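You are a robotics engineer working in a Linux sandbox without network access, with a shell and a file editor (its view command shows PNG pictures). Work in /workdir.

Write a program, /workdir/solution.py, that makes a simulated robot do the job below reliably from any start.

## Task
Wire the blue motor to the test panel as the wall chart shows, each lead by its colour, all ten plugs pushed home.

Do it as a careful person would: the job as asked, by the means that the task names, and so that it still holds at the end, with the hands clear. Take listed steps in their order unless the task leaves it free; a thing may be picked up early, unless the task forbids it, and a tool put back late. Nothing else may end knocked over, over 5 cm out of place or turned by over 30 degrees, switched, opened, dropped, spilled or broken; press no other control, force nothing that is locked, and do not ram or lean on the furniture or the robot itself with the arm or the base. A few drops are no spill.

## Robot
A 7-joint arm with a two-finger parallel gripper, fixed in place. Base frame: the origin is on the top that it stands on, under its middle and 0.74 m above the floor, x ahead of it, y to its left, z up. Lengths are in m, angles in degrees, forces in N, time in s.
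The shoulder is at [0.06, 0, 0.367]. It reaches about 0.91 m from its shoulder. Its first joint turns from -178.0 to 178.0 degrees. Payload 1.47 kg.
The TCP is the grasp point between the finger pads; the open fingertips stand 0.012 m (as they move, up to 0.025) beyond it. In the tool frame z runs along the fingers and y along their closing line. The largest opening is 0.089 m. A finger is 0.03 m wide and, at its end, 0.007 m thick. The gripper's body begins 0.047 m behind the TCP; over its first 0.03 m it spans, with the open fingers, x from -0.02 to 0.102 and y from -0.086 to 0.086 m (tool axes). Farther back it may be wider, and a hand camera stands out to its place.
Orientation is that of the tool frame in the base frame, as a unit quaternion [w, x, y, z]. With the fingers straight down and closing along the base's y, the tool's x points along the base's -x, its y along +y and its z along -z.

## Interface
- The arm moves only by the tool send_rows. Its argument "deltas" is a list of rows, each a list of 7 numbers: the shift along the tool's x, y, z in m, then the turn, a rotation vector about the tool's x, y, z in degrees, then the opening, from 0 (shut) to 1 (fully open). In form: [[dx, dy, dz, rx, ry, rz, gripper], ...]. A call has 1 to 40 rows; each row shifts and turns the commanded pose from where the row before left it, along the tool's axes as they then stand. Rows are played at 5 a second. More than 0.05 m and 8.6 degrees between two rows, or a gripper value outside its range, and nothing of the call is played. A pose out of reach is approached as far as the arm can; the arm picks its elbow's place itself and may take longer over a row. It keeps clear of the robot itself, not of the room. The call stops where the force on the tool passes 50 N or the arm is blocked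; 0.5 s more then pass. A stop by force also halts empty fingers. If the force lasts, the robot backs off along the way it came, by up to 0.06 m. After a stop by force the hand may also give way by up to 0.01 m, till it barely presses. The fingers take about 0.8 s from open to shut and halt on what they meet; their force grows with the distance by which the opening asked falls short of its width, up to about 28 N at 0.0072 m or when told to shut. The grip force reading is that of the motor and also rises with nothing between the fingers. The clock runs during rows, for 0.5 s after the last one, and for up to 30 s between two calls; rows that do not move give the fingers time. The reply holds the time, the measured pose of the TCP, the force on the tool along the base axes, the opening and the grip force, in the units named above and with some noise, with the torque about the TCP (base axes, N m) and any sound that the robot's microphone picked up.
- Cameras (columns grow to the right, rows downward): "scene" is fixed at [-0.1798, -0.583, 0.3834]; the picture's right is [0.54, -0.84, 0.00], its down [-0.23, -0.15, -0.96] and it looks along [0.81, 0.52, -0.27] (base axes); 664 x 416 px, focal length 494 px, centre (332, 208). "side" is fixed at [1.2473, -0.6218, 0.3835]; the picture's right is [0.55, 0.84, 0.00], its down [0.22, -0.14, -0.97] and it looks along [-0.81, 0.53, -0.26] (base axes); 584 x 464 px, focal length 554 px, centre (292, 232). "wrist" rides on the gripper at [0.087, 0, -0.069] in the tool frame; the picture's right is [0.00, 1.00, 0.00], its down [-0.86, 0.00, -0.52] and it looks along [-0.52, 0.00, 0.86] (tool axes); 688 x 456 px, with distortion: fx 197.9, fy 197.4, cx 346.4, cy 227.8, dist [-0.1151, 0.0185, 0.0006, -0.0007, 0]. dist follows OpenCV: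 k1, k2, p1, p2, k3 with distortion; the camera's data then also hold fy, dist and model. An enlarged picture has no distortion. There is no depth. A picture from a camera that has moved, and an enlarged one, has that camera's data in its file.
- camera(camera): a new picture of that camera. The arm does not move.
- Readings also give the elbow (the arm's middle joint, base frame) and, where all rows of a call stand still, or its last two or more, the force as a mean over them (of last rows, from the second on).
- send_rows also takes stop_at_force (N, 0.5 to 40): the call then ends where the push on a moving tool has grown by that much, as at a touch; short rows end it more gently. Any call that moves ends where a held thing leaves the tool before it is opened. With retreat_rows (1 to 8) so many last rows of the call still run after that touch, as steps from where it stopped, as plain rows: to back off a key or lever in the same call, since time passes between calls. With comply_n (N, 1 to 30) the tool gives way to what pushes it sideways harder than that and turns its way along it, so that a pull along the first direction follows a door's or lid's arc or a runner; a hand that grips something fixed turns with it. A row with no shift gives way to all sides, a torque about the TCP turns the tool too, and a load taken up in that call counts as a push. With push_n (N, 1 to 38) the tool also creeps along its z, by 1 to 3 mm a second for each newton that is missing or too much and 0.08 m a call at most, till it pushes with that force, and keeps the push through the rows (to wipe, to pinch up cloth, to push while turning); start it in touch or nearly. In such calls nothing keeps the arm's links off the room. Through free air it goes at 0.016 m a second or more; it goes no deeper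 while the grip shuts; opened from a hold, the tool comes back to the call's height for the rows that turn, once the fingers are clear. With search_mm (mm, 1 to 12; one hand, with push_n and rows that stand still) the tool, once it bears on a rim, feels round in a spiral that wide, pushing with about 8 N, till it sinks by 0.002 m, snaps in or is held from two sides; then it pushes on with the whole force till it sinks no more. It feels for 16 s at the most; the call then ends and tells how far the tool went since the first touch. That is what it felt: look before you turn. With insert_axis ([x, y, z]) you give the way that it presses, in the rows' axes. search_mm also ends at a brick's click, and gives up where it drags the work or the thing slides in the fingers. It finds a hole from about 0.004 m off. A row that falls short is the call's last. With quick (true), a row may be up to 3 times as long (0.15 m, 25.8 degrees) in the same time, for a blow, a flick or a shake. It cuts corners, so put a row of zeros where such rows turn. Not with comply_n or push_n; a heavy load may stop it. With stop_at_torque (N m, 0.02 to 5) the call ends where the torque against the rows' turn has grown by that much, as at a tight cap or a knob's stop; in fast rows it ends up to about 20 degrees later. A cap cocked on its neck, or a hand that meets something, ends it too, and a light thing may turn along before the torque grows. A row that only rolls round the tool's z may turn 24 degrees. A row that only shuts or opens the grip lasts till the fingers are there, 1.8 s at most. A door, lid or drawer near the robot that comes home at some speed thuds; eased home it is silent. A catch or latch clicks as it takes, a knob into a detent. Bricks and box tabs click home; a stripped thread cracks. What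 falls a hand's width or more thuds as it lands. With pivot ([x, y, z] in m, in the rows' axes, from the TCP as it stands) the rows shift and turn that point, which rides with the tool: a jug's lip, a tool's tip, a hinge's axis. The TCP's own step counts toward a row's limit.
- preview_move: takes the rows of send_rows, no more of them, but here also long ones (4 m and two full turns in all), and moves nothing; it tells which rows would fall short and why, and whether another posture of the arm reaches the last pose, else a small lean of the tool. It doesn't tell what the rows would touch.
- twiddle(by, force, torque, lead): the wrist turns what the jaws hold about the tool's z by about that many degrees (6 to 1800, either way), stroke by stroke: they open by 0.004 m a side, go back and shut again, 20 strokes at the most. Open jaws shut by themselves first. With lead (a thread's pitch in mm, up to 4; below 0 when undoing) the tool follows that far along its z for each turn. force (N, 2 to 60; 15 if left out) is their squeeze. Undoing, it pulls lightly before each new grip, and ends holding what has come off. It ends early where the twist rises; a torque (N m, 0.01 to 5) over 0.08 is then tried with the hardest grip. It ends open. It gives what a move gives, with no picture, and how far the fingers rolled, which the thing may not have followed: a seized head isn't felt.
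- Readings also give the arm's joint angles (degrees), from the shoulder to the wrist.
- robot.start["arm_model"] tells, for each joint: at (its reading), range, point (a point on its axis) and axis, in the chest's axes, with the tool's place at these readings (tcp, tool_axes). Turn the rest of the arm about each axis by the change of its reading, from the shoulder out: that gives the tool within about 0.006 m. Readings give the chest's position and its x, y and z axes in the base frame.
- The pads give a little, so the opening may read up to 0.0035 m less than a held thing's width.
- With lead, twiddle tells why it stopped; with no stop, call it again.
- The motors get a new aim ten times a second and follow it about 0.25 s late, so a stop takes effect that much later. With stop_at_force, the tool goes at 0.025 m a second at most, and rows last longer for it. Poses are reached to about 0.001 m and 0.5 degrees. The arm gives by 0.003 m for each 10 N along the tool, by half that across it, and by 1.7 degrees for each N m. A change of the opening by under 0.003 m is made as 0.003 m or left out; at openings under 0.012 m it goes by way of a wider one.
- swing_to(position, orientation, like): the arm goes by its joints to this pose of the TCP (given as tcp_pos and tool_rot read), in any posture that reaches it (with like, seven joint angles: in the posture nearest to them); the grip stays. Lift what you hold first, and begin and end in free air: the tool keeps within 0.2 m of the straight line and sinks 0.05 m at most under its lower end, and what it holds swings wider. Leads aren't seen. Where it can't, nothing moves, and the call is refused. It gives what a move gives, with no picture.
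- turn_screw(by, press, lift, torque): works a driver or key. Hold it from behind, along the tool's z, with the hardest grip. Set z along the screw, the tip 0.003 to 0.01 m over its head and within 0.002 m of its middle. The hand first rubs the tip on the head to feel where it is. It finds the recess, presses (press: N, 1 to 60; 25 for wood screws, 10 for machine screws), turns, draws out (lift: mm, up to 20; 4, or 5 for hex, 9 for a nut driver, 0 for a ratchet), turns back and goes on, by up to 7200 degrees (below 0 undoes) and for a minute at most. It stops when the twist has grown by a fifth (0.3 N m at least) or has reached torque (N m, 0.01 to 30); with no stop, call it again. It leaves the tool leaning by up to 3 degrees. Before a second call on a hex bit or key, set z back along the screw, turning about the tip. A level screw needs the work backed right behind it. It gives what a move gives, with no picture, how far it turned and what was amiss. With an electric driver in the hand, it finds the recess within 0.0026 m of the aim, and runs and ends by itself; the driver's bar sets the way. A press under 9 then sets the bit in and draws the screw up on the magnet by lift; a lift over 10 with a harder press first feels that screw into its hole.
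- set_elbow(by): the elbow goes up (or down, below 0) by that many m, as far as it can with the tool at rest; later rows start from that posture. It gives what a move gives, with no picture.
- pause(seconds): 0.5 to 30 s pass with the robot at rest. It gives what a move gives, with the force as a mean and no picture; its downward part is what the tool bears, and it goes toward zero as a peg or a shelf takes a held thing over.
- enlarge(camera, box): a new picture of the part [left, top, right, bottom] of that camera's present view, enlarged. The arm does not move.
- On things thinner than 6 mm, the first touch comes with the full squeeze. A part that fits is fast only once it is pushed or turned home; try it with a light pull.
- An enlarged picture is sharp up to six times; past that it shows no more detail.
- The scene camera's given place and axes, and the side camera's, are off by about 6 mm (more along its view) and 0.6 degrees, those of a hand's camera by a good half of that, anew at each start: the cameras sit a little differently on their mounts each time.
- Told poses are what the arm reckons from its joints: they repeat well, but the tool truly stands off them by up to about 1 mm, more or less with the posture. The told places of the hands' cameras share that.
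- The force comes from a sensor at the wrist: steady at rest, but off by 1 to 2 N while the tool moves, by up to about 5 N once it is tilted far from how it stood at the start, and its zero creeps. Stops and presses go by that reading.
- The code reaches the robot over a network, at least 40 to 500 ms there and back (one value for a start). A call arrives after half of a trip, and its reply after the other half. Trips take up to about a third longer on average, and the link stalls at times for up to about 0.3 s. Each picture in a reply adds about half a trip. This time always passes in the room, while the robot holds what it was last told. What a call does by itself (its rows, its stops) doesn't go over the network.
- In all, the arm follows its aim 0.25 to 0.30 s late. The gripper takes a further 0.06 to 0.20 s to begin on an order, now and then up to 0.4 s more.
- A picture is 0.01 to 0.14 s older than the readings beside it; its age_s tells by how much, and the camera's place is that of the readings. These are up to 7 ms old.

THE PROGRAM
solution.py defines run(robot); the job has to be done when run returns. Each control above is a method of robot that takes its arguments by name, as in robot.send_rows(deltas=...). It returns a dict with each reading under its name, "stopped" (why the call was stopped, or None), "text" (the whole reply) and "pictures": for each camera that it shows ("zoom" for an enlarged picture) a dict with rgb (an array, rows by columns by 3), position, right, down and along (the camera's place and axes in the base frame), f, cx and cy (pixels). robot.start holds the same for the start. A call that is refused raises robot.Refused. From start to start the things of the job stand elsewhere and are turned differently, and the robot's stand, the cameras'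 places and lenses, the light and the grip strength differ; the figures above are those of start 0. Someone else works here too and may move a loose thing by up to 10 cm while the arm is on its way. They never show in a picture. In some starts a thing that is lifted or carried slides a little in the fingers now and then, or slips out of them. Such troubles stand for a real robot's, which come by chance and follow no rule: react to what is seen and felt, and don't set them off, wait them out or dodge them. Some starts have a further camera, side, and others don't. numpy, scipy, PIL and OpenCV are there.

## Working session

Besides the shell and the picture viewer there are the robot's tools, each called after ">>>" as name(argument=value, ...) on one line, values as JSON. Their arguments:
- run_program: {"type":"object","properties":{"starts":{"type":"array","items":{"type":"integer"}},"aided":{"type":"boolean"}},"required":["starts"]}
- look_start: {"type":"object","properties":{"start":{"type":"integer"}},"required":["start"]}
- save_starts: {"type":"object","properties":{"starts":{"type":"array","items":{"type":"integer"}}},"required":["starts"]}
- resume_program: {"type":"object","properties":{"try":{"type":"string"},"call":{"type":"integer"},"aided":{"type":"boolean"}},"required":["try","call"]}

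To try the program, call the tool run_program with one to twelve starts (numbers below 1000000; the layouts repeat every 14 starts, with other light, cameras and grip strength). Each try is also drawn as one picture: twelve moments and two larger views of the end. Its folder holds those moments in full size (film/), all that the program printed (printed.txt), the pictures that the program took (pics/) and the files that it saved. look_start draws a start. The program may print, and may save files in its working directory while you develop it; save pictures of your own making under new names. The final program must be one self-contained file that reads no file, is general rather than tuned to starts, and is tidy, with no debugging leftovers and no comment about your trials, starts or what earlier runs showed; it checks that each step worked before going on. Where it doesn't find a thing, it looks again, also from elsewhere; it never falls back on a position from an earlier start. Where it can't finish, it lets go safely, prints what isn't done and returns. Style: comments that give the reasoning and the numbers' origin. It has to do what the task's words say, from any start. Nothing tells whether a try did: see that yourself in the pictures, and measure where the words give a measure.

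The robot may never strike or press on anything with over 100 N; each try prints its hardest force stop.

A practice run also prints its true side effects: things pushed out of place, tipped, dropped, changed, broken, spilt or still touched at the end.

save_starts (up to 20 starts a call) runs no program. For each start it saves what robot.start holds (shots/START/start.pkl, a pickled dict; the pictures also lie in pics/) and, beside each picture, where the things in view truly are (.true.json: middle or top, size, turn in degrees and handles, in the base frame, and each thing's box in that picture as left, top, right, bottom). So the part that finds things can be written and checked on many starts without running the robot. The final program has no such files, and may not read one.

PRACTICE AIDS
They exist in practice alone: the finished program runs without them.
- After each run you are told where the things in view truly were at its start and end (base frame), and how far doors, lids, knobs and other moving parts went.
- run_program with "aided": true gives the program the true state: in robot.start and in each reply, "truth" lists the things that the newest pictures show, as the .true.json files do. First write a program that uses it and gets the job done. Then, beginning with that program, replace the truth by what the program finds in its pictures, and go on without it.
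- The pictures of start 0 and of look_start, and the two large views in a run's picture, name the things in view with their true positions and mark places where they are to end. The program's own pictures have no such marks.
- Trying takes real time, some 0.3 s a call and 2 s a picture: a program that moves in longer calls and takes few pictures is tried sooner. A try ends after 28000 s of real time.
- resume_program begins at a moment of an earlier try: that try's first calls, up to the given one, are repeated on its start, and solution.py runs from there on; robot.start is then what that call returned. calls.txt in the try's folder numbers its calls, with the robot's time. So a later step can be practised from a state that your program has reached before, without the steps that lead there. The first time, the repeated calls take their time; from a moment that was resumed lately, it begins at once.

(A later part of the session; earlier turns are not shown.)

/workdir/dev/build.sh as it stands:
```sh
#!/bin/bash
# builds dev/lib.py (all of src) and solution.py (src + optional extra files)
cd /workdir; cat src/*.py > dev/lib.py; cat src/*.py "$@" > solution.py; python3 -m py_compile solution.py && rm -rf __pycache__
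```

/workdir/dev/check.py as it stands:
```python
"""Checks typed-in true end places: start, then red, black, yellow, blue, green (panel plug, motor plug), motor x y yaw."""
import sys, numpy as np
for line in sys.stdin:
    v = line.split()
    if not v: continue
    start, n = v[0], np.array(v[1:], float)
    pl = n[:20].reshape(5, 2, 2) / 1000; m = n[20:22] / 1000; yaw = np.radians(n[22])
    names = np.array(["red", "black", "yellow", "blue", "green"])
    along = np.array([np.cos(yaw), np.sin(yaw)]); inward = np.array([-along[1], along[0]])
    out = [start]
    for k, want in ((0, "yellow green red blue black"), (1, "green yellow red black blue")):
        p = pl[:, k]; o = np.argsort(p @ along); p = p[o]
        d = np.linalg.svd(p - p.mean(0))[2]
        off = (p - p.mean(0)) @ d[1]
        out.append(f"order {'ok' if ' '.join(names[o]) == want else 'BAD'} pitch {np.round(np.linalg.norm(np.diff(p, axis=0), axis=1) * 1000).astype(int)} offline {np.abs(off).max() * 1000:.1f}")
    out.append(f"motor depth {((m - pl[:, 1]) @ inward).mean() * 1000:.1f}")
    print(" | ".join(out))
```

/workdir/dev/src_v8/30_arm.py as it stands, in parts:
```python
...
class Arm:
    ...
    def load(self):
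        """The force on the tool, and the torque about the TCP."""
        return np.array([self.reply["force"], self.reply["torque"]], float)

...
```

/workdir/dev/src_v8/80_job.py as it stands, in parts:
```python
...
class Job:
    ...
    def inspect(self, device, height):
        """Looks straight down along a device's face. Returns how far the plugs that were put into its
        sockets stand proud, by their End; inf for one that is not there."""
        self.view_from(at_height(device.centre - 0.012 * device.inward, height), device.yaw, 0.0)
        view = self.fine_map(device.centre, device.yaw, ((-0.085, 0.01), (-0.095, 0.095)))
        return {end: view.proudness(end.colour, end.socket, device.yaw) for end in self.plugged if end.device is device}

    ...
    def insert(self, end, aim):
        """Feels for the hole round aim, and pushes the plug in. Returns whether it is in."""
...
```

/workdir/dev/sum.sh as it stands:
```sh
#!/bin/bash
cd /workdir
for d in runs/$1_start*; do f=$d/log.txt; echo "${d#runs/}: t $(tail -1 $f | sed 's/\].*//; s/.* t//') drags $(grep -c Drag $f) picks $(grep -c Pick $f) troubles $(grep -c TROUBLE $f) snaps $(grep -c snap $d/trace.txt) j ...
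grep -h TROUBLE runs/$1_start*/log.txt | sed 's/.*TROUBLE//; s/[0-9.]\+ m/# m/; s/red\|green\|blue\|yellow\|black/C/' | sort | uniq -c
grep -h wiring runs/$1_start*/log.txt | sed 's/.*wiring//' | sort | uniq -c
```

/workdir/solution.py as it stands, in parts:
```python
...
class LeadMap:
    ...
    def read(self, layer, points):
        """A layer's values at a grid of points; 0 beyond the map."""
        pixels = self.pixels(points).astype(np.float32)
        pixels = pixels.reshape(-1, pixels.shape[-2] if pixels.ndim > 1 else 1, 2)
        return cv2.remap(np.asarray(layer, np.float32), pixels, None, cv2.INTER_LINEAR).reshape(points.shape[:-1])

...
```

View /workdir/runs/023_start2015/film.png

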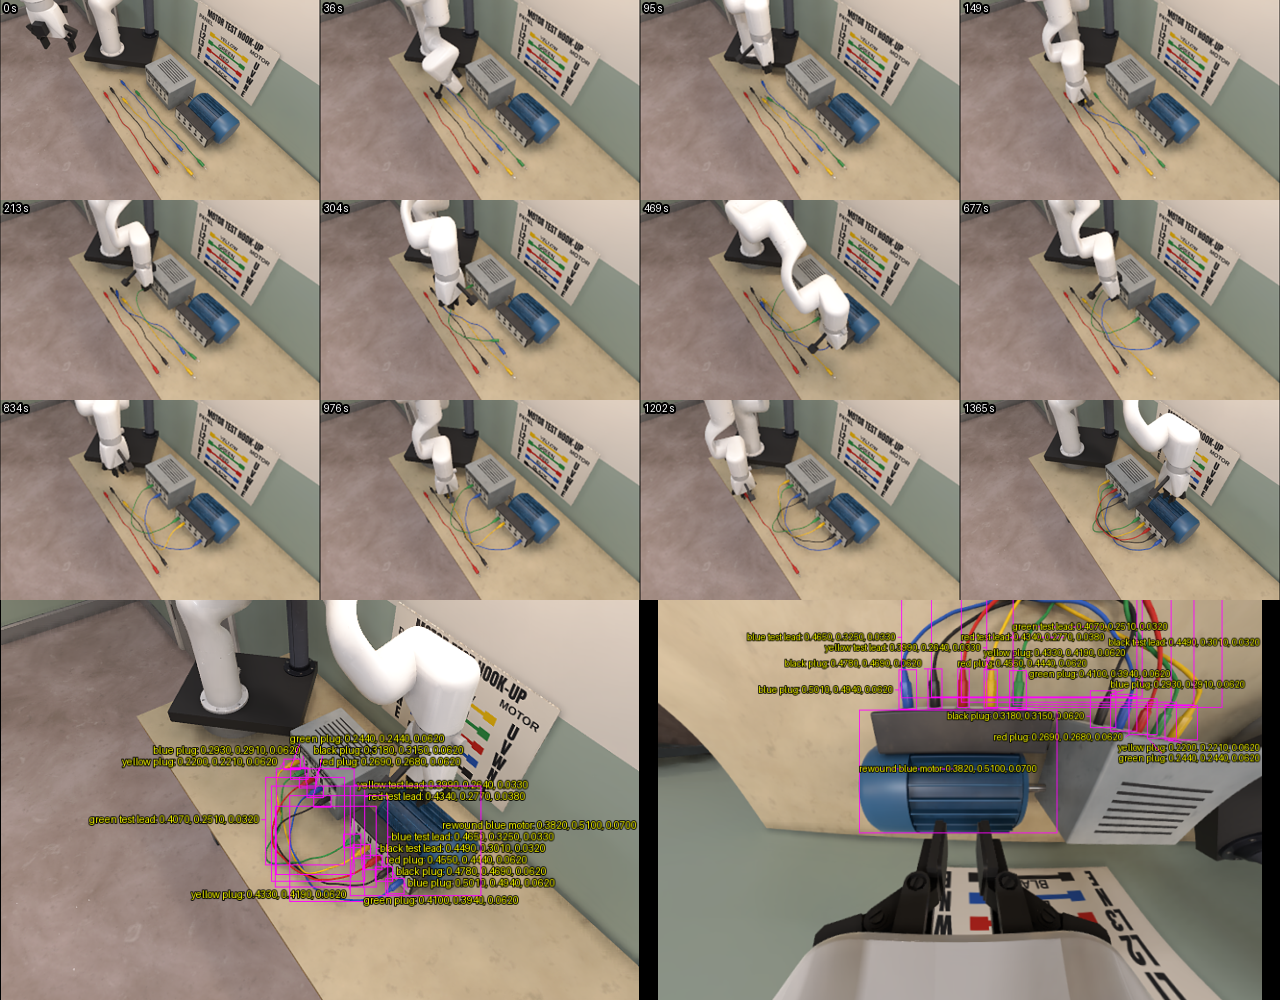

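```bash
cd /workdir && cat > dev/kinds.py <<'EOF'
"""Sorts a clean run's pictures by kind from the camera's place: S survey, c close look, A aim, I inspect."""
import sys, glob, json, numpy as np
for d in sorted(sum((glob.glob(f"runs/{a}*") for a in sys.argv[1:]), [])):
    calls = {int(l.split()[0]): l.split()[3] for l in open(d + "/calls.txt")}
    enl = [n for n in calls if calls[n] == "enlarge"]
    files = sorted(glob.glob(d + "/pics/*_zoom.json"), key=lambda f: int(f.split("/")[-1].split("_")[0]))
    out = []
    for n, f in zip(enl, files):
        j = json.load(open(f))
        out.append((n, int(f.split("/")[-1].split("_")[0]), round(j["position"][2], 3), calls.get(n - 1), j["f"]))
    if "-v" in sys.argv:
        print(out)
    print(d, len(enl), len(files))
EOF
python3 dev/kinds.py 023_start2015 -v | cut -c1-6000
```

```text
[(3, 4, 0.4, 'swing_to', 367.5), (4, 5, 0.4, 'enlarge', 546.2), (5, 6, 0.4, 'enlarge', 549.8), (7, 8, 0.271, 'swing_to', 761.5), (9, 10, 0.211, 'swing_to', 766.7), (11, 13, 0.27, 'swing_to', 760.1), (13, 15, 0.27, 'swing_to', 755.9), (15, 17, 0.21, 'swing_to', 766.7), (17, 20, 0.27, 'swing_to', 754.1), (19, 22, 0.401, 'swing_to', 531.4), (21, 25, 0.4, 'swing_to', 292.5), (22, 26, 0.4, 'enlarge', 293.0), (33, 40, 0.401, 'swing_to', 298.1), (34, 41, 0.4, 'enlarge', 291.8), (39, 48, 0.175, 'send_rows', 774.0), (51, 64, 0.4, 'swing_to', 291.2), (52, 65, 0.4, 'enlarge', 293.1), (57, 71, 0.175, 'send_rows', 774.0), (68, 85, 0.4, 'swing_to', 293.8), (69, 86, 0.4, 'enlarge', 295.8), (73, 91, 0.175, 'send_rows', 774.0), (86, 107, 0.4, 'swing_to', 298.1), (87, 108, 0.4, 'enlarge', 290.8), (91, 113, 0.167, 'send_rows', 834.9), (101, 125, 0.143, 'send_rows', 1068.8), (159, 189, 0.4, 'swing_to', 292.2), (160, 190, 0.4, 'enlarge', 293.0), (164, 194, 0.174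, 'send_rows', 781.4), (175, 207, 0.4, 'swing_to', 298.2), (176, 208, 0.4, 'enlarge', 293.3), (180, 212, 0.174, 'send_rows', 779.9), (191, 225, 0.401, 'swing_to', 293.6), (192, 226, 0.401, 'enlarge', 294.7), (196, 230, 0.167, 'send_rows', 835.7), (207, 242, 0.142, 'send_rows', 1054.9), (229, 266, 0.401, 'swing_to', 296.3), (230, 267, 0.4, 'enlarge', 300.1), (235, 272, 0.175, 'send_rows', 781.4), (248, 287, 0.4, 'swing_to', 296.7), (249, 288, 0.4, 'enlarge', 290.8), (253, 292, 0.166, 'send_rows', 827.3), (263, 303, 0.142, 'send_rows', 1067.4), (283, 324, 0.401, 'swing_to', 297.8), (284, 325, 0.4, 'enlarge', 290.9), (289, 330, 0.174, 'send_rows', 774.0), (301, 343, 0.4, 'swing_to', 296.6), (302, 344, 0.4, 'enlarge', 293.3), (306, 348, 0.175, 'send_rows', 774.0), (319, 362, 0.401, 'swing_to', 296.5), (320, 363, 0.401, 'enlarge', 298.5), (325, 368, 0.175, 'send_rows', 774.0), (336, 380, 0.401, 'swing_to', 298.0), (337, 381, 0.401, 'enlarge', 296.0), (341, 385, 0.175, 'send_rows', 781.4), (352, 397, 0.401, 'swing_to', 297.9), (353, 398, 0.401, 'enlarge', 291.8), (357, 402, 0.167, 'send_rows', 835.7), (367, 412, 0.142, 'send_rows', 1068.8), (396, 443, 0.3, 'swing_to', 604.7), (412, 459, 0.3, 'swing_to', 605.3), (414, 461, 0.4, 'swing_to', 295.1), (415, 462, 0.4, 'enlarge', 294.5), (419, 466, 0.167, 'send_rows', 835.7), (429, 477, 0.143, 'send_rows', 1070.1), (466, 515, 0.4, 'swing_to', 292.2), (467, 516, 0.4, 'enlarge', 292.0), (472, 522, 0.175, 'send_rows', 774.0), (484, 534, 0.4, 'swing_to', 292.6), (485, 535, 0.4, 'enlarge', 293.4), (489, 539, 0.167, 'send_rows', 834.9), (499, 550, 0.142, 'send_rows', 1068.8), (568, 621, 0.4, 'swing_to', 296.6), (569, 622, 0.4, 'enlarge', 291.8), (573, 626, 0.167, 'send_rows', 835.7), (583, 636, 0.142, 'send_rows', 1054.9), (598, 652, 0.4,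 'swing_to', 296.7), (599, 653, 0.4, 'enlarge', 290.8), (604, 658, 0.166, 'send_rows', 835.7), (614, 668, 0.142, 'send_rows', 1057.7), (650, 705, 0.399, 'swing_to', 293.8), (651, 706, 0.399, 'enlarge', 291.8), (655, 710, 0.166, 'send_rows', 843.5), (665, 721, 0.143, 'send_rows', 1070.1), (685, 741, 0.401, 'swing_to', 296.3), (686, 742, 0.401, 'enlarge', 296.0), (691, 747, 0.167, 'send_rows', 834.9), (701, 758, 0.142, 'send_rows', 1044.2), (738, 796, 0.4, 'swing_to', 296.4), (739, 797, 0.4, 'enlarge', 291.9), (743, 801, 0.166, 'send_rows', 834.0), (753, 811, 0.144, 'send_rows', 1071.6), (795, 854, 0.3, 'swing_to', 605.3), (797, 856, 0.3, 'swing_to', 600.6)]
runs/023_start2015 93 93
```

```bash
cd /workdir && cat > dev/kinds.py <<'EOF'
"""Sorts a clean run's pictures by the camera's place: S survey, d look before a drag, p before a pick, A aim, I inspect."""
import sys, glob, json
def kinds(d):
    calls = {int(l.split()[0]): l.split()[3] for l in open(d + "/calls.txt")}
    enl = [n for n in calls if calls[n] == "enlarge"]
    files = sorted(glob.glob(d + "/pics/*_zoom.json"), key=lambda f: int(f.split("/")[-1].split("_")[0]))
    out = []
    for n, f in zip(enl, files):
        j = json.load(open(f)); z = j["position"][2]
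        k = "A" if z < 0.157 else "p" if z < 0.171 else "d" if z < 0.19 else "I" if abs(z - 0.3) < 0.004 or abs(z - 0.33) < 0.004 else "S" if z > 0.39 and j["f"] < 330 else "."
        if k == "S" and calls[n - 1] == "enlarge": continue
        out.append((k, n, f[:-5] + ".png"))
    return out
if __name__ == "__main__":
    for d in sorted(sum((glob.glob(f"runs/{a}*") for a in sys.argv[1:]), [])):
        s = "".join(k for k, _, _ in kinds(d)).lstrip(".")
        print(f"{d[5:]:18} aims {s.count('A')} picks {s.count('p')} inspects {s.count('I')} ", s.replace("S", " "))
EOF
python3 dev/kinds.py 022 023
```

```text
022_start2002      aims 10 picks 10 inspects 2   d d d pA pA pA pA pA pA pA pA pA pAII
022_start2003      aims 10 picks 10 inspects 2   pA d d pA pA pA pA pA pA pA pA pAII
022_start2004      aims 10 picks 11 inspects 2   d d d  d pA d pA p pA d pA pA d pA pA pA pA pAII
022_start2005      aims 11 picks 11 inspects 2   d d pA pA d d pA pA d pA pA pA pA pA pA pAII
022_start2006      aims 10 picks 11 inspects 2   d dA pA p p d pA d d pA pA pA pA pA pA pAII
022_start2007      aims 10 picks 12 inspects 2   d pA d d d pA pA p p d d d d d d d pA pA pA pA pA pA pAII
022_start2008      aims 10 picks 12 inspects 2    d pA pA p p d pA d d d d d pA pA pA pA pA pA pAII
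022_start2009      aims 11 picks 9 inspects 2   d d pA d d d d d d pA pA pA pA pA pA pA AA pAII
022_start2010      aims 10 picks 10 inspects 2   d pA pA d pA pA pA pA pA d pA pA pAII
022_start2011      aims 10 picks 10 inspects 2   d  d d pA d d pA pA d d pA pA pA pA pA pA pAII
022_start2012      aims 10 picks 10 inspects 2   d pA d pA d pA pA pA pA pA pA pA pAII
022_start2013      aims 10 picks 10 inspects 2   d  pA d d pA pA pA pA pA pA pA pA pAII
023_start123457    aims 10 picks 10 inspects 2   d pA  d pA pA d d d d d d d pA d pA pA pA pA pA pAII
023_start2014      aims 10 picks 10 inspects 2   pA  pA pA pA pA pA pA pA pA pAII
023_start2015      aims 11 picks 11 inspects 4    d d d pA d d pA d pA d d d d pAII pA d pA pA pA pA pA pAII
023_start271829    aims 10 picks 10 inspects 2   d pA d d d pA pA pA pA pA pA pA pA pAII
023_start31417     aims 10 picks 10 inspects 2   pA d d pA pA pA pA pA pA pA pA pAII
023_start404040    aims 10 picks 10 inspects 2   d d pA d pA pA pA pA pA pA pA pA pAII
023_start52360     aims 10 picks 10 inspects 2   d d d pA pA pA pA pA pA pA pA pA pAII
023_start555555    aims 11 picks 11 inspects 2   d  d d pA d d d p p d d pA pA pA pA pA pA pA AA pAII
023_start660013    aims 12 picks 12 inspects 2   d  pA d d d d d d d pA p p  d AA pA d pA pA pA pA pA pA pAII
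023_start77777     aims 11 picks 9 inspects 2   d  d pA d d d pA pA pA pA pA pA pA AA pAII
023_start808081    aims 10 picks 11 inspects 2   p pA d d pA pA pA pA pA pA pA pA pAII
023_start999999    aims 10 picks 10 inspects 2   d  d pA  d d d d pA pA pA pA pA pA pA pA pAII
```

```bash
cd /workdir && cat > dev/mont.py <<'EOF'
import sys, cv2, numpy as np
sys.path.insert(0, "dev")
from kinds import kinds
cols, w = int(sys.argv[1]), int(sys.argv[2])
tiles = []
for spec in sys.argv[3:]:
    run, sel = spec.split(":")
    for k, n, f in kinds("runs/" + run):
        if k in sel or str(n) in sel.split(","):
            im = cv2.imread(f); h = w * 2 // 3
            s = min(w / im.shape[1], h / im.shape[0]); im = cv2.resize(im, None, fx=s, fy=s, interpolation=cv2.INTER_AREA)
            t = np.zeros((h, w, 3), np.uint8); t[:im.shape[0], :im.shape[1]] = im[:h, :w]
            cv2.putText(t, f"{run[9:]} {k}{n}", (2, 13), 0, 0.45, (255, 0, 255), 1); tiles.append(t)
while len(tiles) % cols: tiles.append(tiles[0] * 0)
cv2.imwrite("v/a.png", np.vstack([np.hstack(tiles[i:i + cols]) for i in range(0, len(tiles), cols)]))
EOF
python3 dev/mont.py 6 240 022_start2005:A 023_start2015:A 023_start660013:A
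python3 - <<'EOF'
import sys; sys.path.insert(0,'/workdir/dev')
from kinds import kinds
for r in ("022_start2005","023_start2015","023_start660013"):
    print(r, " ".join(f"{k}{n}" for k,n,_ in kinds("/workdir/runs/"+r) if k!="."))
EOF
```

```text
022_start2005 S19 d24 S35 d40 S51 p56 A66 S139 p144 A154 S180 d185 S197 d202 S213 p218 A228 S251 p256 A266 S290 d296 S307 p312 A322 S339 p345 A355 S373 p378 A388 S406 p411 A421 S448 p453 A463 S482 p487 A497 S515 p520 A530 I550 I552
023_start2015 S21 S33 d39 S51 d57 S68 d73 S86 p91 A101 S159 d164 S175 d180 S191 p196 A207 S229 d235 S248 p253 A263 S283 d289 S301 d306 S319 d325 S336 d341 S352 p357 A367 I396 I412 S414 p419 A429 S466 d472 S484 p489 A499 S568 p573 A583 S598 p604 A614 S650 p655 A665 S685 p691 A701 S738 p743 A753 I795 I797
023_start660013 S18 d23 S34 S46 p51 A61 S74 d79 S86 d91 S100 d105 S112 d118 S130 d135 S143 d148 S160 d166 S178 p183 A193 S211 p217 S225 p231 S240 S252 d258 S270 A276 A286 S350 p356 A366 S382 d387 S399 p404 A414 S432 p438 A448 S463 p468 A478 S497 p502 A512 S534 p540 A550 S566 p572 A582 S602 p607 A617 I638 I640
```

View /workdir/v/a.png

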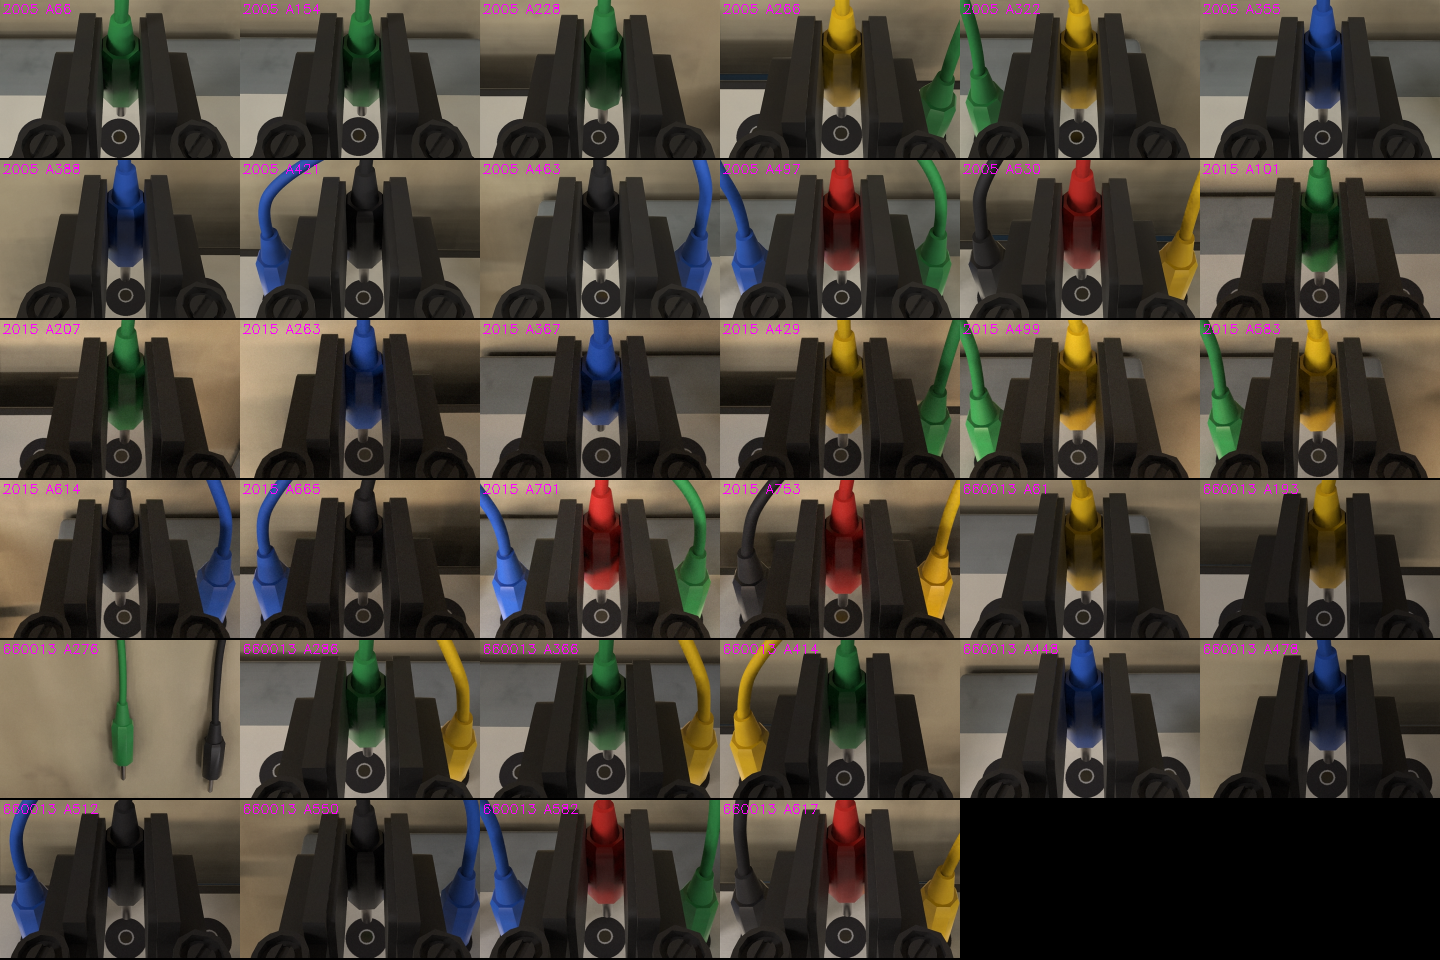

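```bash
cd /workdir && python3 dev/mont.py 4 360 022_start2005:56,66,144,154 023_start2015:489,499,573,583 023_start660013:276,286,356,366
python3 - <<'EOF'
import sys, json; sys.path.insert(0,'/workdir/dev')
from kinds import kinds
for r,ns in (("022_start2005",(56,144)),("023_start2015",(489,573)),("023_start660013",(276,356))):
    print(r, [json.load(open(f[:-4]+".json"))["position"] for k,n,f in kinds("/workdir/runs/"+r) if n in ns])
EOF
sed -n 66,139p runs/022_start2005/calls.txt | awk '{printf "%s:%.1f ", $1, $2-p; p=$2}'
```

```text
022_start2005 [[0.3738, -0.1096, 0.1666], [0.3751, -0.1084, 0.1669]]
023_start2015 [[0.3663, 0.1862, 0.167], [0.3679, 0.1837, 0.1668]]
023_start660013 [[0.3364, -0.1503, 0.1568], [0.3342, -0.1542, 0.1581]]
66:131.5 67:1.3 68:2.1 69:1.2 70:1.2 71:1.0 72:0.9 73:1.0 74:1.0 75:1.0 76:2.1 77:0.9 78:1.2 79:1.0 80:1.0 81:1.0 82:1.9 83:1.0 84:1.0 85:1.0 86:2.0 87:1.0 88:1.0 89:2.2 90:1.2 91:1.1 92:1.0 93:1.2 94:1.0 95:1.0 96:0.9 97:2.2 98:1.0 99:1.2 100:0.9 101:1.0 102:1.0 103:2.2 104:0.9 105:1.1 106:1.0 107:1.9 108:1.0 109:1.0 110:1.0 111:0.9 112:1.0 113:2.1 114:0.9 115:1.0 116:1.0 117:1.0 118:1.0 119:1.9 120:1.0 121:1.2 122:1.0 123:1.9 124:1.1 125:1.0 126:1.0 127:1.0 128:1.0 129:1.9 130:1.0 131:1.0 132:1.0 133:2.1 134:0.9 135:10.6 136:1.2 137:9.2 138:2.1 139:0.3 
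```

View /workdir/v/a.png

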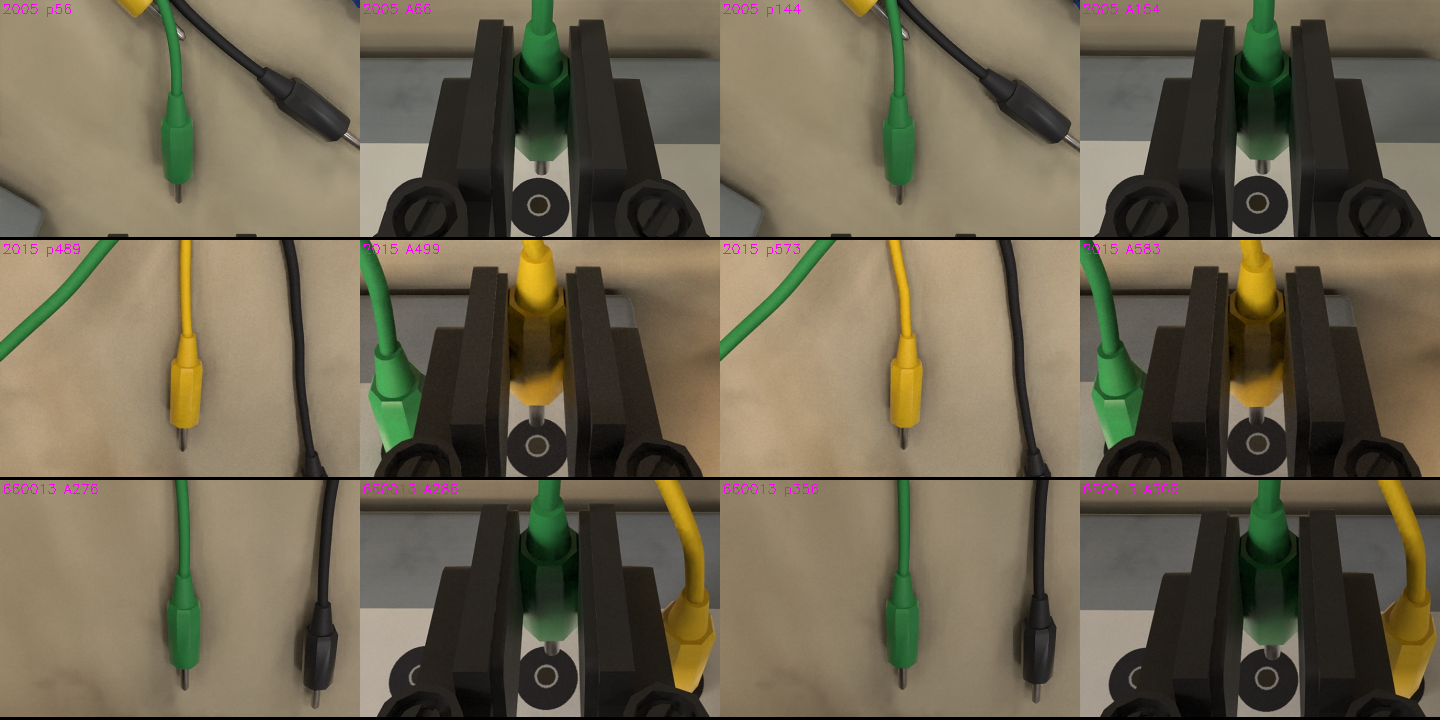

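```bash
cd /workdir
dev/build.sh dev/debug.py && python3 -c "import ast;ast.parse(open('solution.py').read())" && cat dev/ins.py
```

```text
from common import *
import re
run,a,b=sys.argv[1],int(sys.argv[2]),int(sys.argv[3])
S=state(run,a)
L=open(f'/workdir/runs/{run}/trace.txt').read().splitlines()
d=[d for d in S['devices'] if d.name==sys.argv[4]][0]; sock=d.socket(int(sys.argv[5]))
M=np.array([d.along,d.inward,UP]).T
for l in L[a-1:b]:
    m=re.search(r"^(\d+) (\w+) (\{.*?\}) (\d+) t (\S+) (\[.*?\]|None) F (\[.*?\]|None) gap (\S+) J (\[.*?\]|None)(.*)",l)
    if m[6]=='None': print(m[1],m[2]); continue
    print(m[1],m[3].replace('stop_at_force',''),m[4],np.round((np.array(eval(m[6]))-sock)@M*1000,1),np.round(np.array(eval(m[7]))@M,1),m[8],'STOP' if 'STOP' in m[10] else '','SNAP' if 'snap' in m[10] else '')
```

>>> run_program(starts=[2005,2015,660013], aided=false)

```text
start 2005: the program ran to its end; ended at 833 s after 468 calls; force stops 0; side effects: none; picture: runs/024_start2005/film.png
truly, at the start (base frame, m): red test lead middle [0.644, -0.147, 0.003]; red plug middle [0.411, -0.136, 0.006], turned -141.0 degrees; red plug middle [0.876, -0.157, 0.006], turned -122.0 degrees; black test lead middle [0.503, -0.103, 0.003]; black plug middle [0.273, -0.095, 0.006], turned -86.0 degrees; black plug middle [0.735, -0.125, 0.006], turned 76.0 degrees; yellow test lead middle [0.592, -0.051, 0.004]; yellow plug middle [0.362, -0.072, 0.006], turned -90.0 degrees; yellow plug middle [0.824, -0.041, 0.006], turned -164.0 degrees; blue test lead middle [0.51, -0.068, 0.004]; blue plug middle [0.291, -0.14, 0.006], turned 93.0 degrees; blue plug middle [0.74, -0.033, 0.006], turned -78.0 degrees; green test lead middle [0.642, 0.012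, 0.003]; green plug middle [0.411, -0.014, 0.006], turned -141.0 degrees; green plug middle [0.874, 0.039, 0.006], turned -104.0 degrees; grey test panel middle [0.402, 0.119, 0.07], turned 8.0 degrees
truly, at the end (base frame, m): red test lead middle [0.554, -0.071, 0.031]; red plug middle [0.414, 0.033, 0.062], turned 52.0 degrees; red plug middle [0.68, 0.027, 0.062], turned 102.0 degrees; black test lead middle [0.593, -0.067, 0.028]; black plug middle [0.482, 0.042, 0.062], turned 16.0 degrees; black plug middle [0.714, 0.032, 0.062], turned -153.0 degrees; yellow test lead middle [0.515, -0.057, 0.029]; yellow plug middle [0.347, 0.023, 0.062], turned 9.0 degrees; yellow plug middle [0.647, 0.024, 0.062], turned -66.0 degrees; blue test lead middle [0.589, -0.044, 0.03]; blue plug middle [0.448, 0.037, 0.062], turned 13.0 degrees; blue plug middle [0.748, 0.035, 0.062], turned -174.0 degrees; green test lead middle [0.528, -0.07, 0.033]; green plug middle [0.381, 0.028, 0.062], turned 24.0 degrees; green plug middle [0.613, 0.02, 0.062], turned 7.0 degrees; rewound blue motor middle [0.668, 0.126, 0.07], turned 7.0 degrees
All ten plugs are home.

start 2015: the program ran to its end; ended at 1290 s after 738 calls; force stops 0; side effects: none; picture: runs/024_start2015/film.png
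truly, at the start (base frame, m): red test lead middle [0.46, 0.181, 0.003]; red plug middle [0.292, 0.019, 0.006], turned -95.0 degrees; red plug middle [0.628, 0.342, 0.006], turned -76.0 degrees; black test lead middle [0.422, 0.207, 0.003]; black plug middle [0.258, 0.041, 0.006], turned -71.0 degrees; black plug middle [0.587, 0.372, 0.006], turned -83.0 degrees; yellow test lead middle [0.461, 0.299, 0.003]; yellow plug middle [0.31, 0.121, 0.006], turned -68.0 degrees; yellow plug middle [0.612, 0.476, 0.006], turned -102.0 degrees; blue test lead middle [0.359, 0.253, 0.003]; blue plug middle [0.201, 0.082, 0.006], turned -134.0 degrees; blue plug middle [0.517, 0.425, 0.006], turned -73.0 degrees; green test lead middle [0.412, 0.346, 0.003]; green plug middle [0.254, 0.174, 0.006], turned -100.0 degrees; green plug middle [0.568, 0.518, 0.006], turned -63.0 degrees
truly, at the end (base frame, m): red test lead middle [0.433, 0.279, 0.035]; red plug middle [0.269, 0.268, 0.062], turned 56.0 degrees; red plug middle [0.455, 0.444, 0.062], turned 48.0 degrees; black test lead middle [0.464, 0.307, 0.032]; black plug middle [0.318, 0.315, 0.062], turned 52.0 degrees; black plug middle [0.478, 0.469, 0.062], turned 47.0 degrees; yellow test lead middle [0.39, 0.271, 0.031]; yellow plug middle [0.22, 0.221, 0.062], turned 44.0 degrees; yellow plug middle [0.433, 0.419, 0.062], turned 47.0 degrees; blue test lead middle [0.448, 0.322, 0.037]; blue plug middle [0.294, 0.291, 0.062], turned 44.0 degrees; blue plug middle [0.501, 0.494, 0.062], turned -133.0 degrees; green test lead middle [0.413, 0.266, 0.027]; green plug middle [0.245, 0.244, 0.062], turned 52.0 degrees; green plug middle [0.41, 0.394, 0.062], turned 47.0 degrees; grey test panel middle [0.209, 0.331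, 0.07], turned 44.0 degrees
All ten plugs are home.

start 660013: the program ran to its end; ended at 716 s after 451 calls; force stops 0; side effects: none; picture: runs/024_start660013/film.png
truly, at the start (base frame, m): red test lead middle [0.625, -0.24, 0.003]; red plug middle [0.392, -0.247, 0.006], turned -137.0 degrees; red plug middle [0.858, -0.232, 0.006], turned -118.0 degrees; black test lead middle [0.437, -0.196, 0.003]; black plug middle [0.204, -0.189, 0.006], turned -118.0 degrees; black plug middle [0.67, -0.203, 0.006], turned -130.0 degrees; yellow test lead middle [0.658, -0.097, 0.003]; yellow plug middle [0.441, -0.039, 0.006], turned -101.0 degrees; yellow plug middle [0.871, -0.156, 0.006], turned -92.0 degrees; blue test lead middle [0.479, -0.151, 0.003]; blue plug middle [0.246, -0.153, 0.006], turned 170.0 degrees; blue plug middle [0.712, -0.151, 0.006], turned -112.0 degrees; green test lead middle [0.562, -0.099, 0.004]; green plug middle [0.332, -0.066, 0.006], turned -172.0 degrees; green plug middle [0.793, -0.122, 0.006], turned -82.0 degrees; grey test panel middle [0.408, 0.102, 0.07], turned 0.0 degrees
truly, at the end (base frame, m): red test lead middle [0.529, -0.121, 0.031]; red plug middle [0.409, 0.015, 0.062], turned 21.0 degrees; red plug middle [0.669, -0.058, 0.062], turned 124.0 degrees; black test lead middle [0.579, -0.125, 0.029]; black plug middle [0.477, 0.015, 0.062], turned 7.0 degrees; black plug middle [0.704, -0.057, 0.062], turned -139.0 degrees; yellow test lead middle [0.483, -0.109, 0.027]; yellow plug middle [0.341, 0.014, 0.062], turned 16.0 degrees; yellow plug middle [0.636, -0.058, 0.062], turned 0.0 degrees; blue test lead middle [0.578, -0.11, 0.033]; blue plug middle [0.443, 0.015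, 0.062], turned 8.0 degrees; blue plug middle [0.737, -0.057, 0.062], turned -124.0 degrees; green test lead middle [0.517, -0.095, 0.036]; green plug middle [0.375, 0.014, 0.062], turned 58.0 degrees; green plug middle [0.601, -0.058, 0.062], turned 1.0 degrees; rewound blue motor middle [0.668, 0.042, 0.07], turned 0.0 degrees
All ten plugs are home.
```

```bash
cd /workdir && cp dev/solution_v8.py solution.py && dev/sum.sh 024; for r in 2005 2015 660013; do echo == $r; grep -E "Pick|insert|JAM|boot|TROUBLE" runs/024_start$r/log.txt | cut -c1-110; done; echo; grep -h " insert " runs/02[01]_start*/log.txt | awk '{print $4, $6}' | awk '{b=int($2/10)*10; c[$1" "b]++} END{for(k in c) print k, c[k]}' | sort -k1,1 -k2,2n
```

```text
024_start2005: t 830 drags 6 picks 10 troubles 0 snaps 10 jam 0 boot 0 reloc 0 thud 0 F50 0 maxgap 2.0
024_start2015: t 1286 drags 11 picks 11 troubles 1 snaps 10 jam 3 boot 0 reloc 0 thud 0 F50 0 maxgap 2.0
024_start660013: t 714 drags 5 picks 11 troubles 2 snaps 10 jam 0 boot 0 reloc 0 thud 0 F50 0 maxgap 2.5
      1  the C plug at the panel did not get into its socket
      2  the fingers came down on something
      3  [('yellow', [('p', 0), ('m', 1)]), ('green', [('p', 1), ('m', 0)]), ('red', [('p', 2), ('m', 2)]), ('blue', [('p', 3), ('m', 4)]), ('black', [('p', 4), ('m', 3)])]
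== 2005
[49 t87] the green plug at the panel Pick
[77 t133] insert True calls 14 miss [0.     0.0313 0.0001]
[130 t250] the green plug at the motor Pick
[164 t304] insert True calls 20 miss [-0.0005  0.0319  0.0013]
[169 t314] the yellow plug at the motor Pick
[201 t368] insert True calls 18 miss [-0.0001  0.0324 -0.0002]
[223 t412] the yellow plug at the panel Pick
[250 t455] insert True calls 13 miss [-0.0004  0.0303 -0.    ]
[255 t465] the blue plug at the panel Pick
[284 t517] insert True calls 14 miss [-0.0003  0.0305 -0.0001]
[289 t528] the blue plug at the motor Pick
[315 t570] insert True calls 12 miss [-0.0002  0.0311  0.0012]
[320 t581] the black plug at the motor Pick
[357 t636] insert True calls 23 miss [0.     0.032  0.0008]
[362 t647] the black plug at the panel Pick
[389 t694] insert True calls 13 miss [ 0.      0.0303 -0.0003]
[394 t705] the red plug at the panel Pick
[423 t754] insert True calls 15 miss [-0.0004  0.0304 -0.0003]
[428 t764] the red plug at the motor Pick
[459 t816] insert True calls 17 miss [-0.0003  0.0309  0.0008]
== 2015
[86 t162] the green plug at the panel Pick
[115 t210] insert True calls 13 miss [-0.0001  0.0313 -0.0018]
[204 t408] the green plug at the motor Pick
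[236 t458] insert True calls 18 miss [-0.0005  0.0305 -0.0008]
[241 t468] the blue plug at the panel Pick
[272 t522] insert True calls 16 miss [-0.0005  0.0331 -0.0013]
[295 t572] the blue plug at the motor Pick
[327 t619] insert True calls 18 miss [-0.0001  0.031  -0.0013]
[332 t630] the yellow plug at the motor Pick
[357 t675] push JAM snaps 0
[376 t699] insert True calls 30 miss [-0.0003  0.0302 -0.0035]
[398 t744] the yellow plug at the panel Pick
[426 t789] insert True calls 14 miss [-0.0003  0.0311 -0.0008]
[431 t800] the black plug at the panel Pick
[466 t862] push JAM snaps 0
[504 t908] insert True calls 58 miss [-0.0003  0.0304 -0.0017]
[509 t918] the black plug at the motor Pick
[540 t967] insert True calls 17 miss [-0.0002  0.03   -0.0014]
[545 t977] the red plug at the panel Pick
[614 t1079] insert False calls 54 miss [0.0001 0.0076 0.0062]
[615 t1094] TROUBLE the red plug at the panel did not get into its socket
[621 t1109] the red plug at the panel Pick
[652 t1164] push JAM snaps 0
[687 t1206] insert True calls 51 miss [-0.0001  0.0315 -0.0018]
[692 t1216] the red plug at the motor Pick
[729 t1273] insert True calls 23 miss [-0.0003  0.0305 -0.0017]
== 660013
[47 t71] the yellow plug at the panel Pick
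[71 t109] insert True calls 10 miss [ 0.0005  0.0312 -0.0001]
[83 t131] TROUBLE the fingers came down on something
[122 t206] the yellow plug at the motor Pick
[130 t218] TROUBLE the fingers came down on something
[135 t231] the yellow plug at the motor Pick
[168 t276] insert True calls 14 miss [ 0.0002  0.0304 -0.0001]
[173 t285] the green plug at the motor Pick
[199 t327] insert True calls 12 miss [ 0.0001  0.0317 -0.0004]
[204 t337] the green plug at the panel Pick
[231 t374] insert True calls 13 miss [ 0.0005  0.031  -0.0001]
[236 t384] the blue plug at the panel Pick
[265 t430] insert True calls 14 miss [ 0.0006  0.0305 -0.0003]
[270 t440] the blue plug at the motor Pick
[299 t479] insert True calls 15 miss [0.0007 0.0303 0.0002]
[304 t489] the black plug at the motor Pick
[340 t536] insert True calls 22 miss [0.0003 0.0318 0.0005]
[345 t546] the black plug at the panel Pick
[375 t594] insert True calls 15 miss [0.0004 0.0309 0.0008]
[380 t603] the red plug at the panel Pick
[406 t649] insert True calls 11 miss [0.0003 0.0306 0.0007]
[411 t658] the red plug at the motor Pick
[442 t702] insert True calls 17 miss [ 0.0004  0.0302 -0.0008]

False 130 1
True 10 110
True 20 8
True 30 1
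True 50 1
```

```bash
cd /workdir && export PYTHONPATH=dev && python3 dev/ins.py 024_start2015 558 615 panel 2; echo; python3 dev/ins.py 024_start2015 634 688 panel 2
```

```text
Traceback (most recent call last):
  File "/workdir/dev/ins.py", line 1, in <module>
    from common import *
  File "/workdir/dev/common.py", line 3, in <module>
    from lib import *
  File "/workdir/dev/lib.py", line 13, in <module>
    import cv2
ModuleNotFoundError: No module named 'cv2'
Traceback (most recent call last):
  File "/workdir/dev/ins.py", line 1, in <module>
    from common import *
  File "/workdir/dev/common.py", line 3, in <module>
    from lib import *
  File "/workdir/dev/lib.py", line 13, in <module>
    import cv2
ModuleNotFoundError: No module named 'cv2'
```

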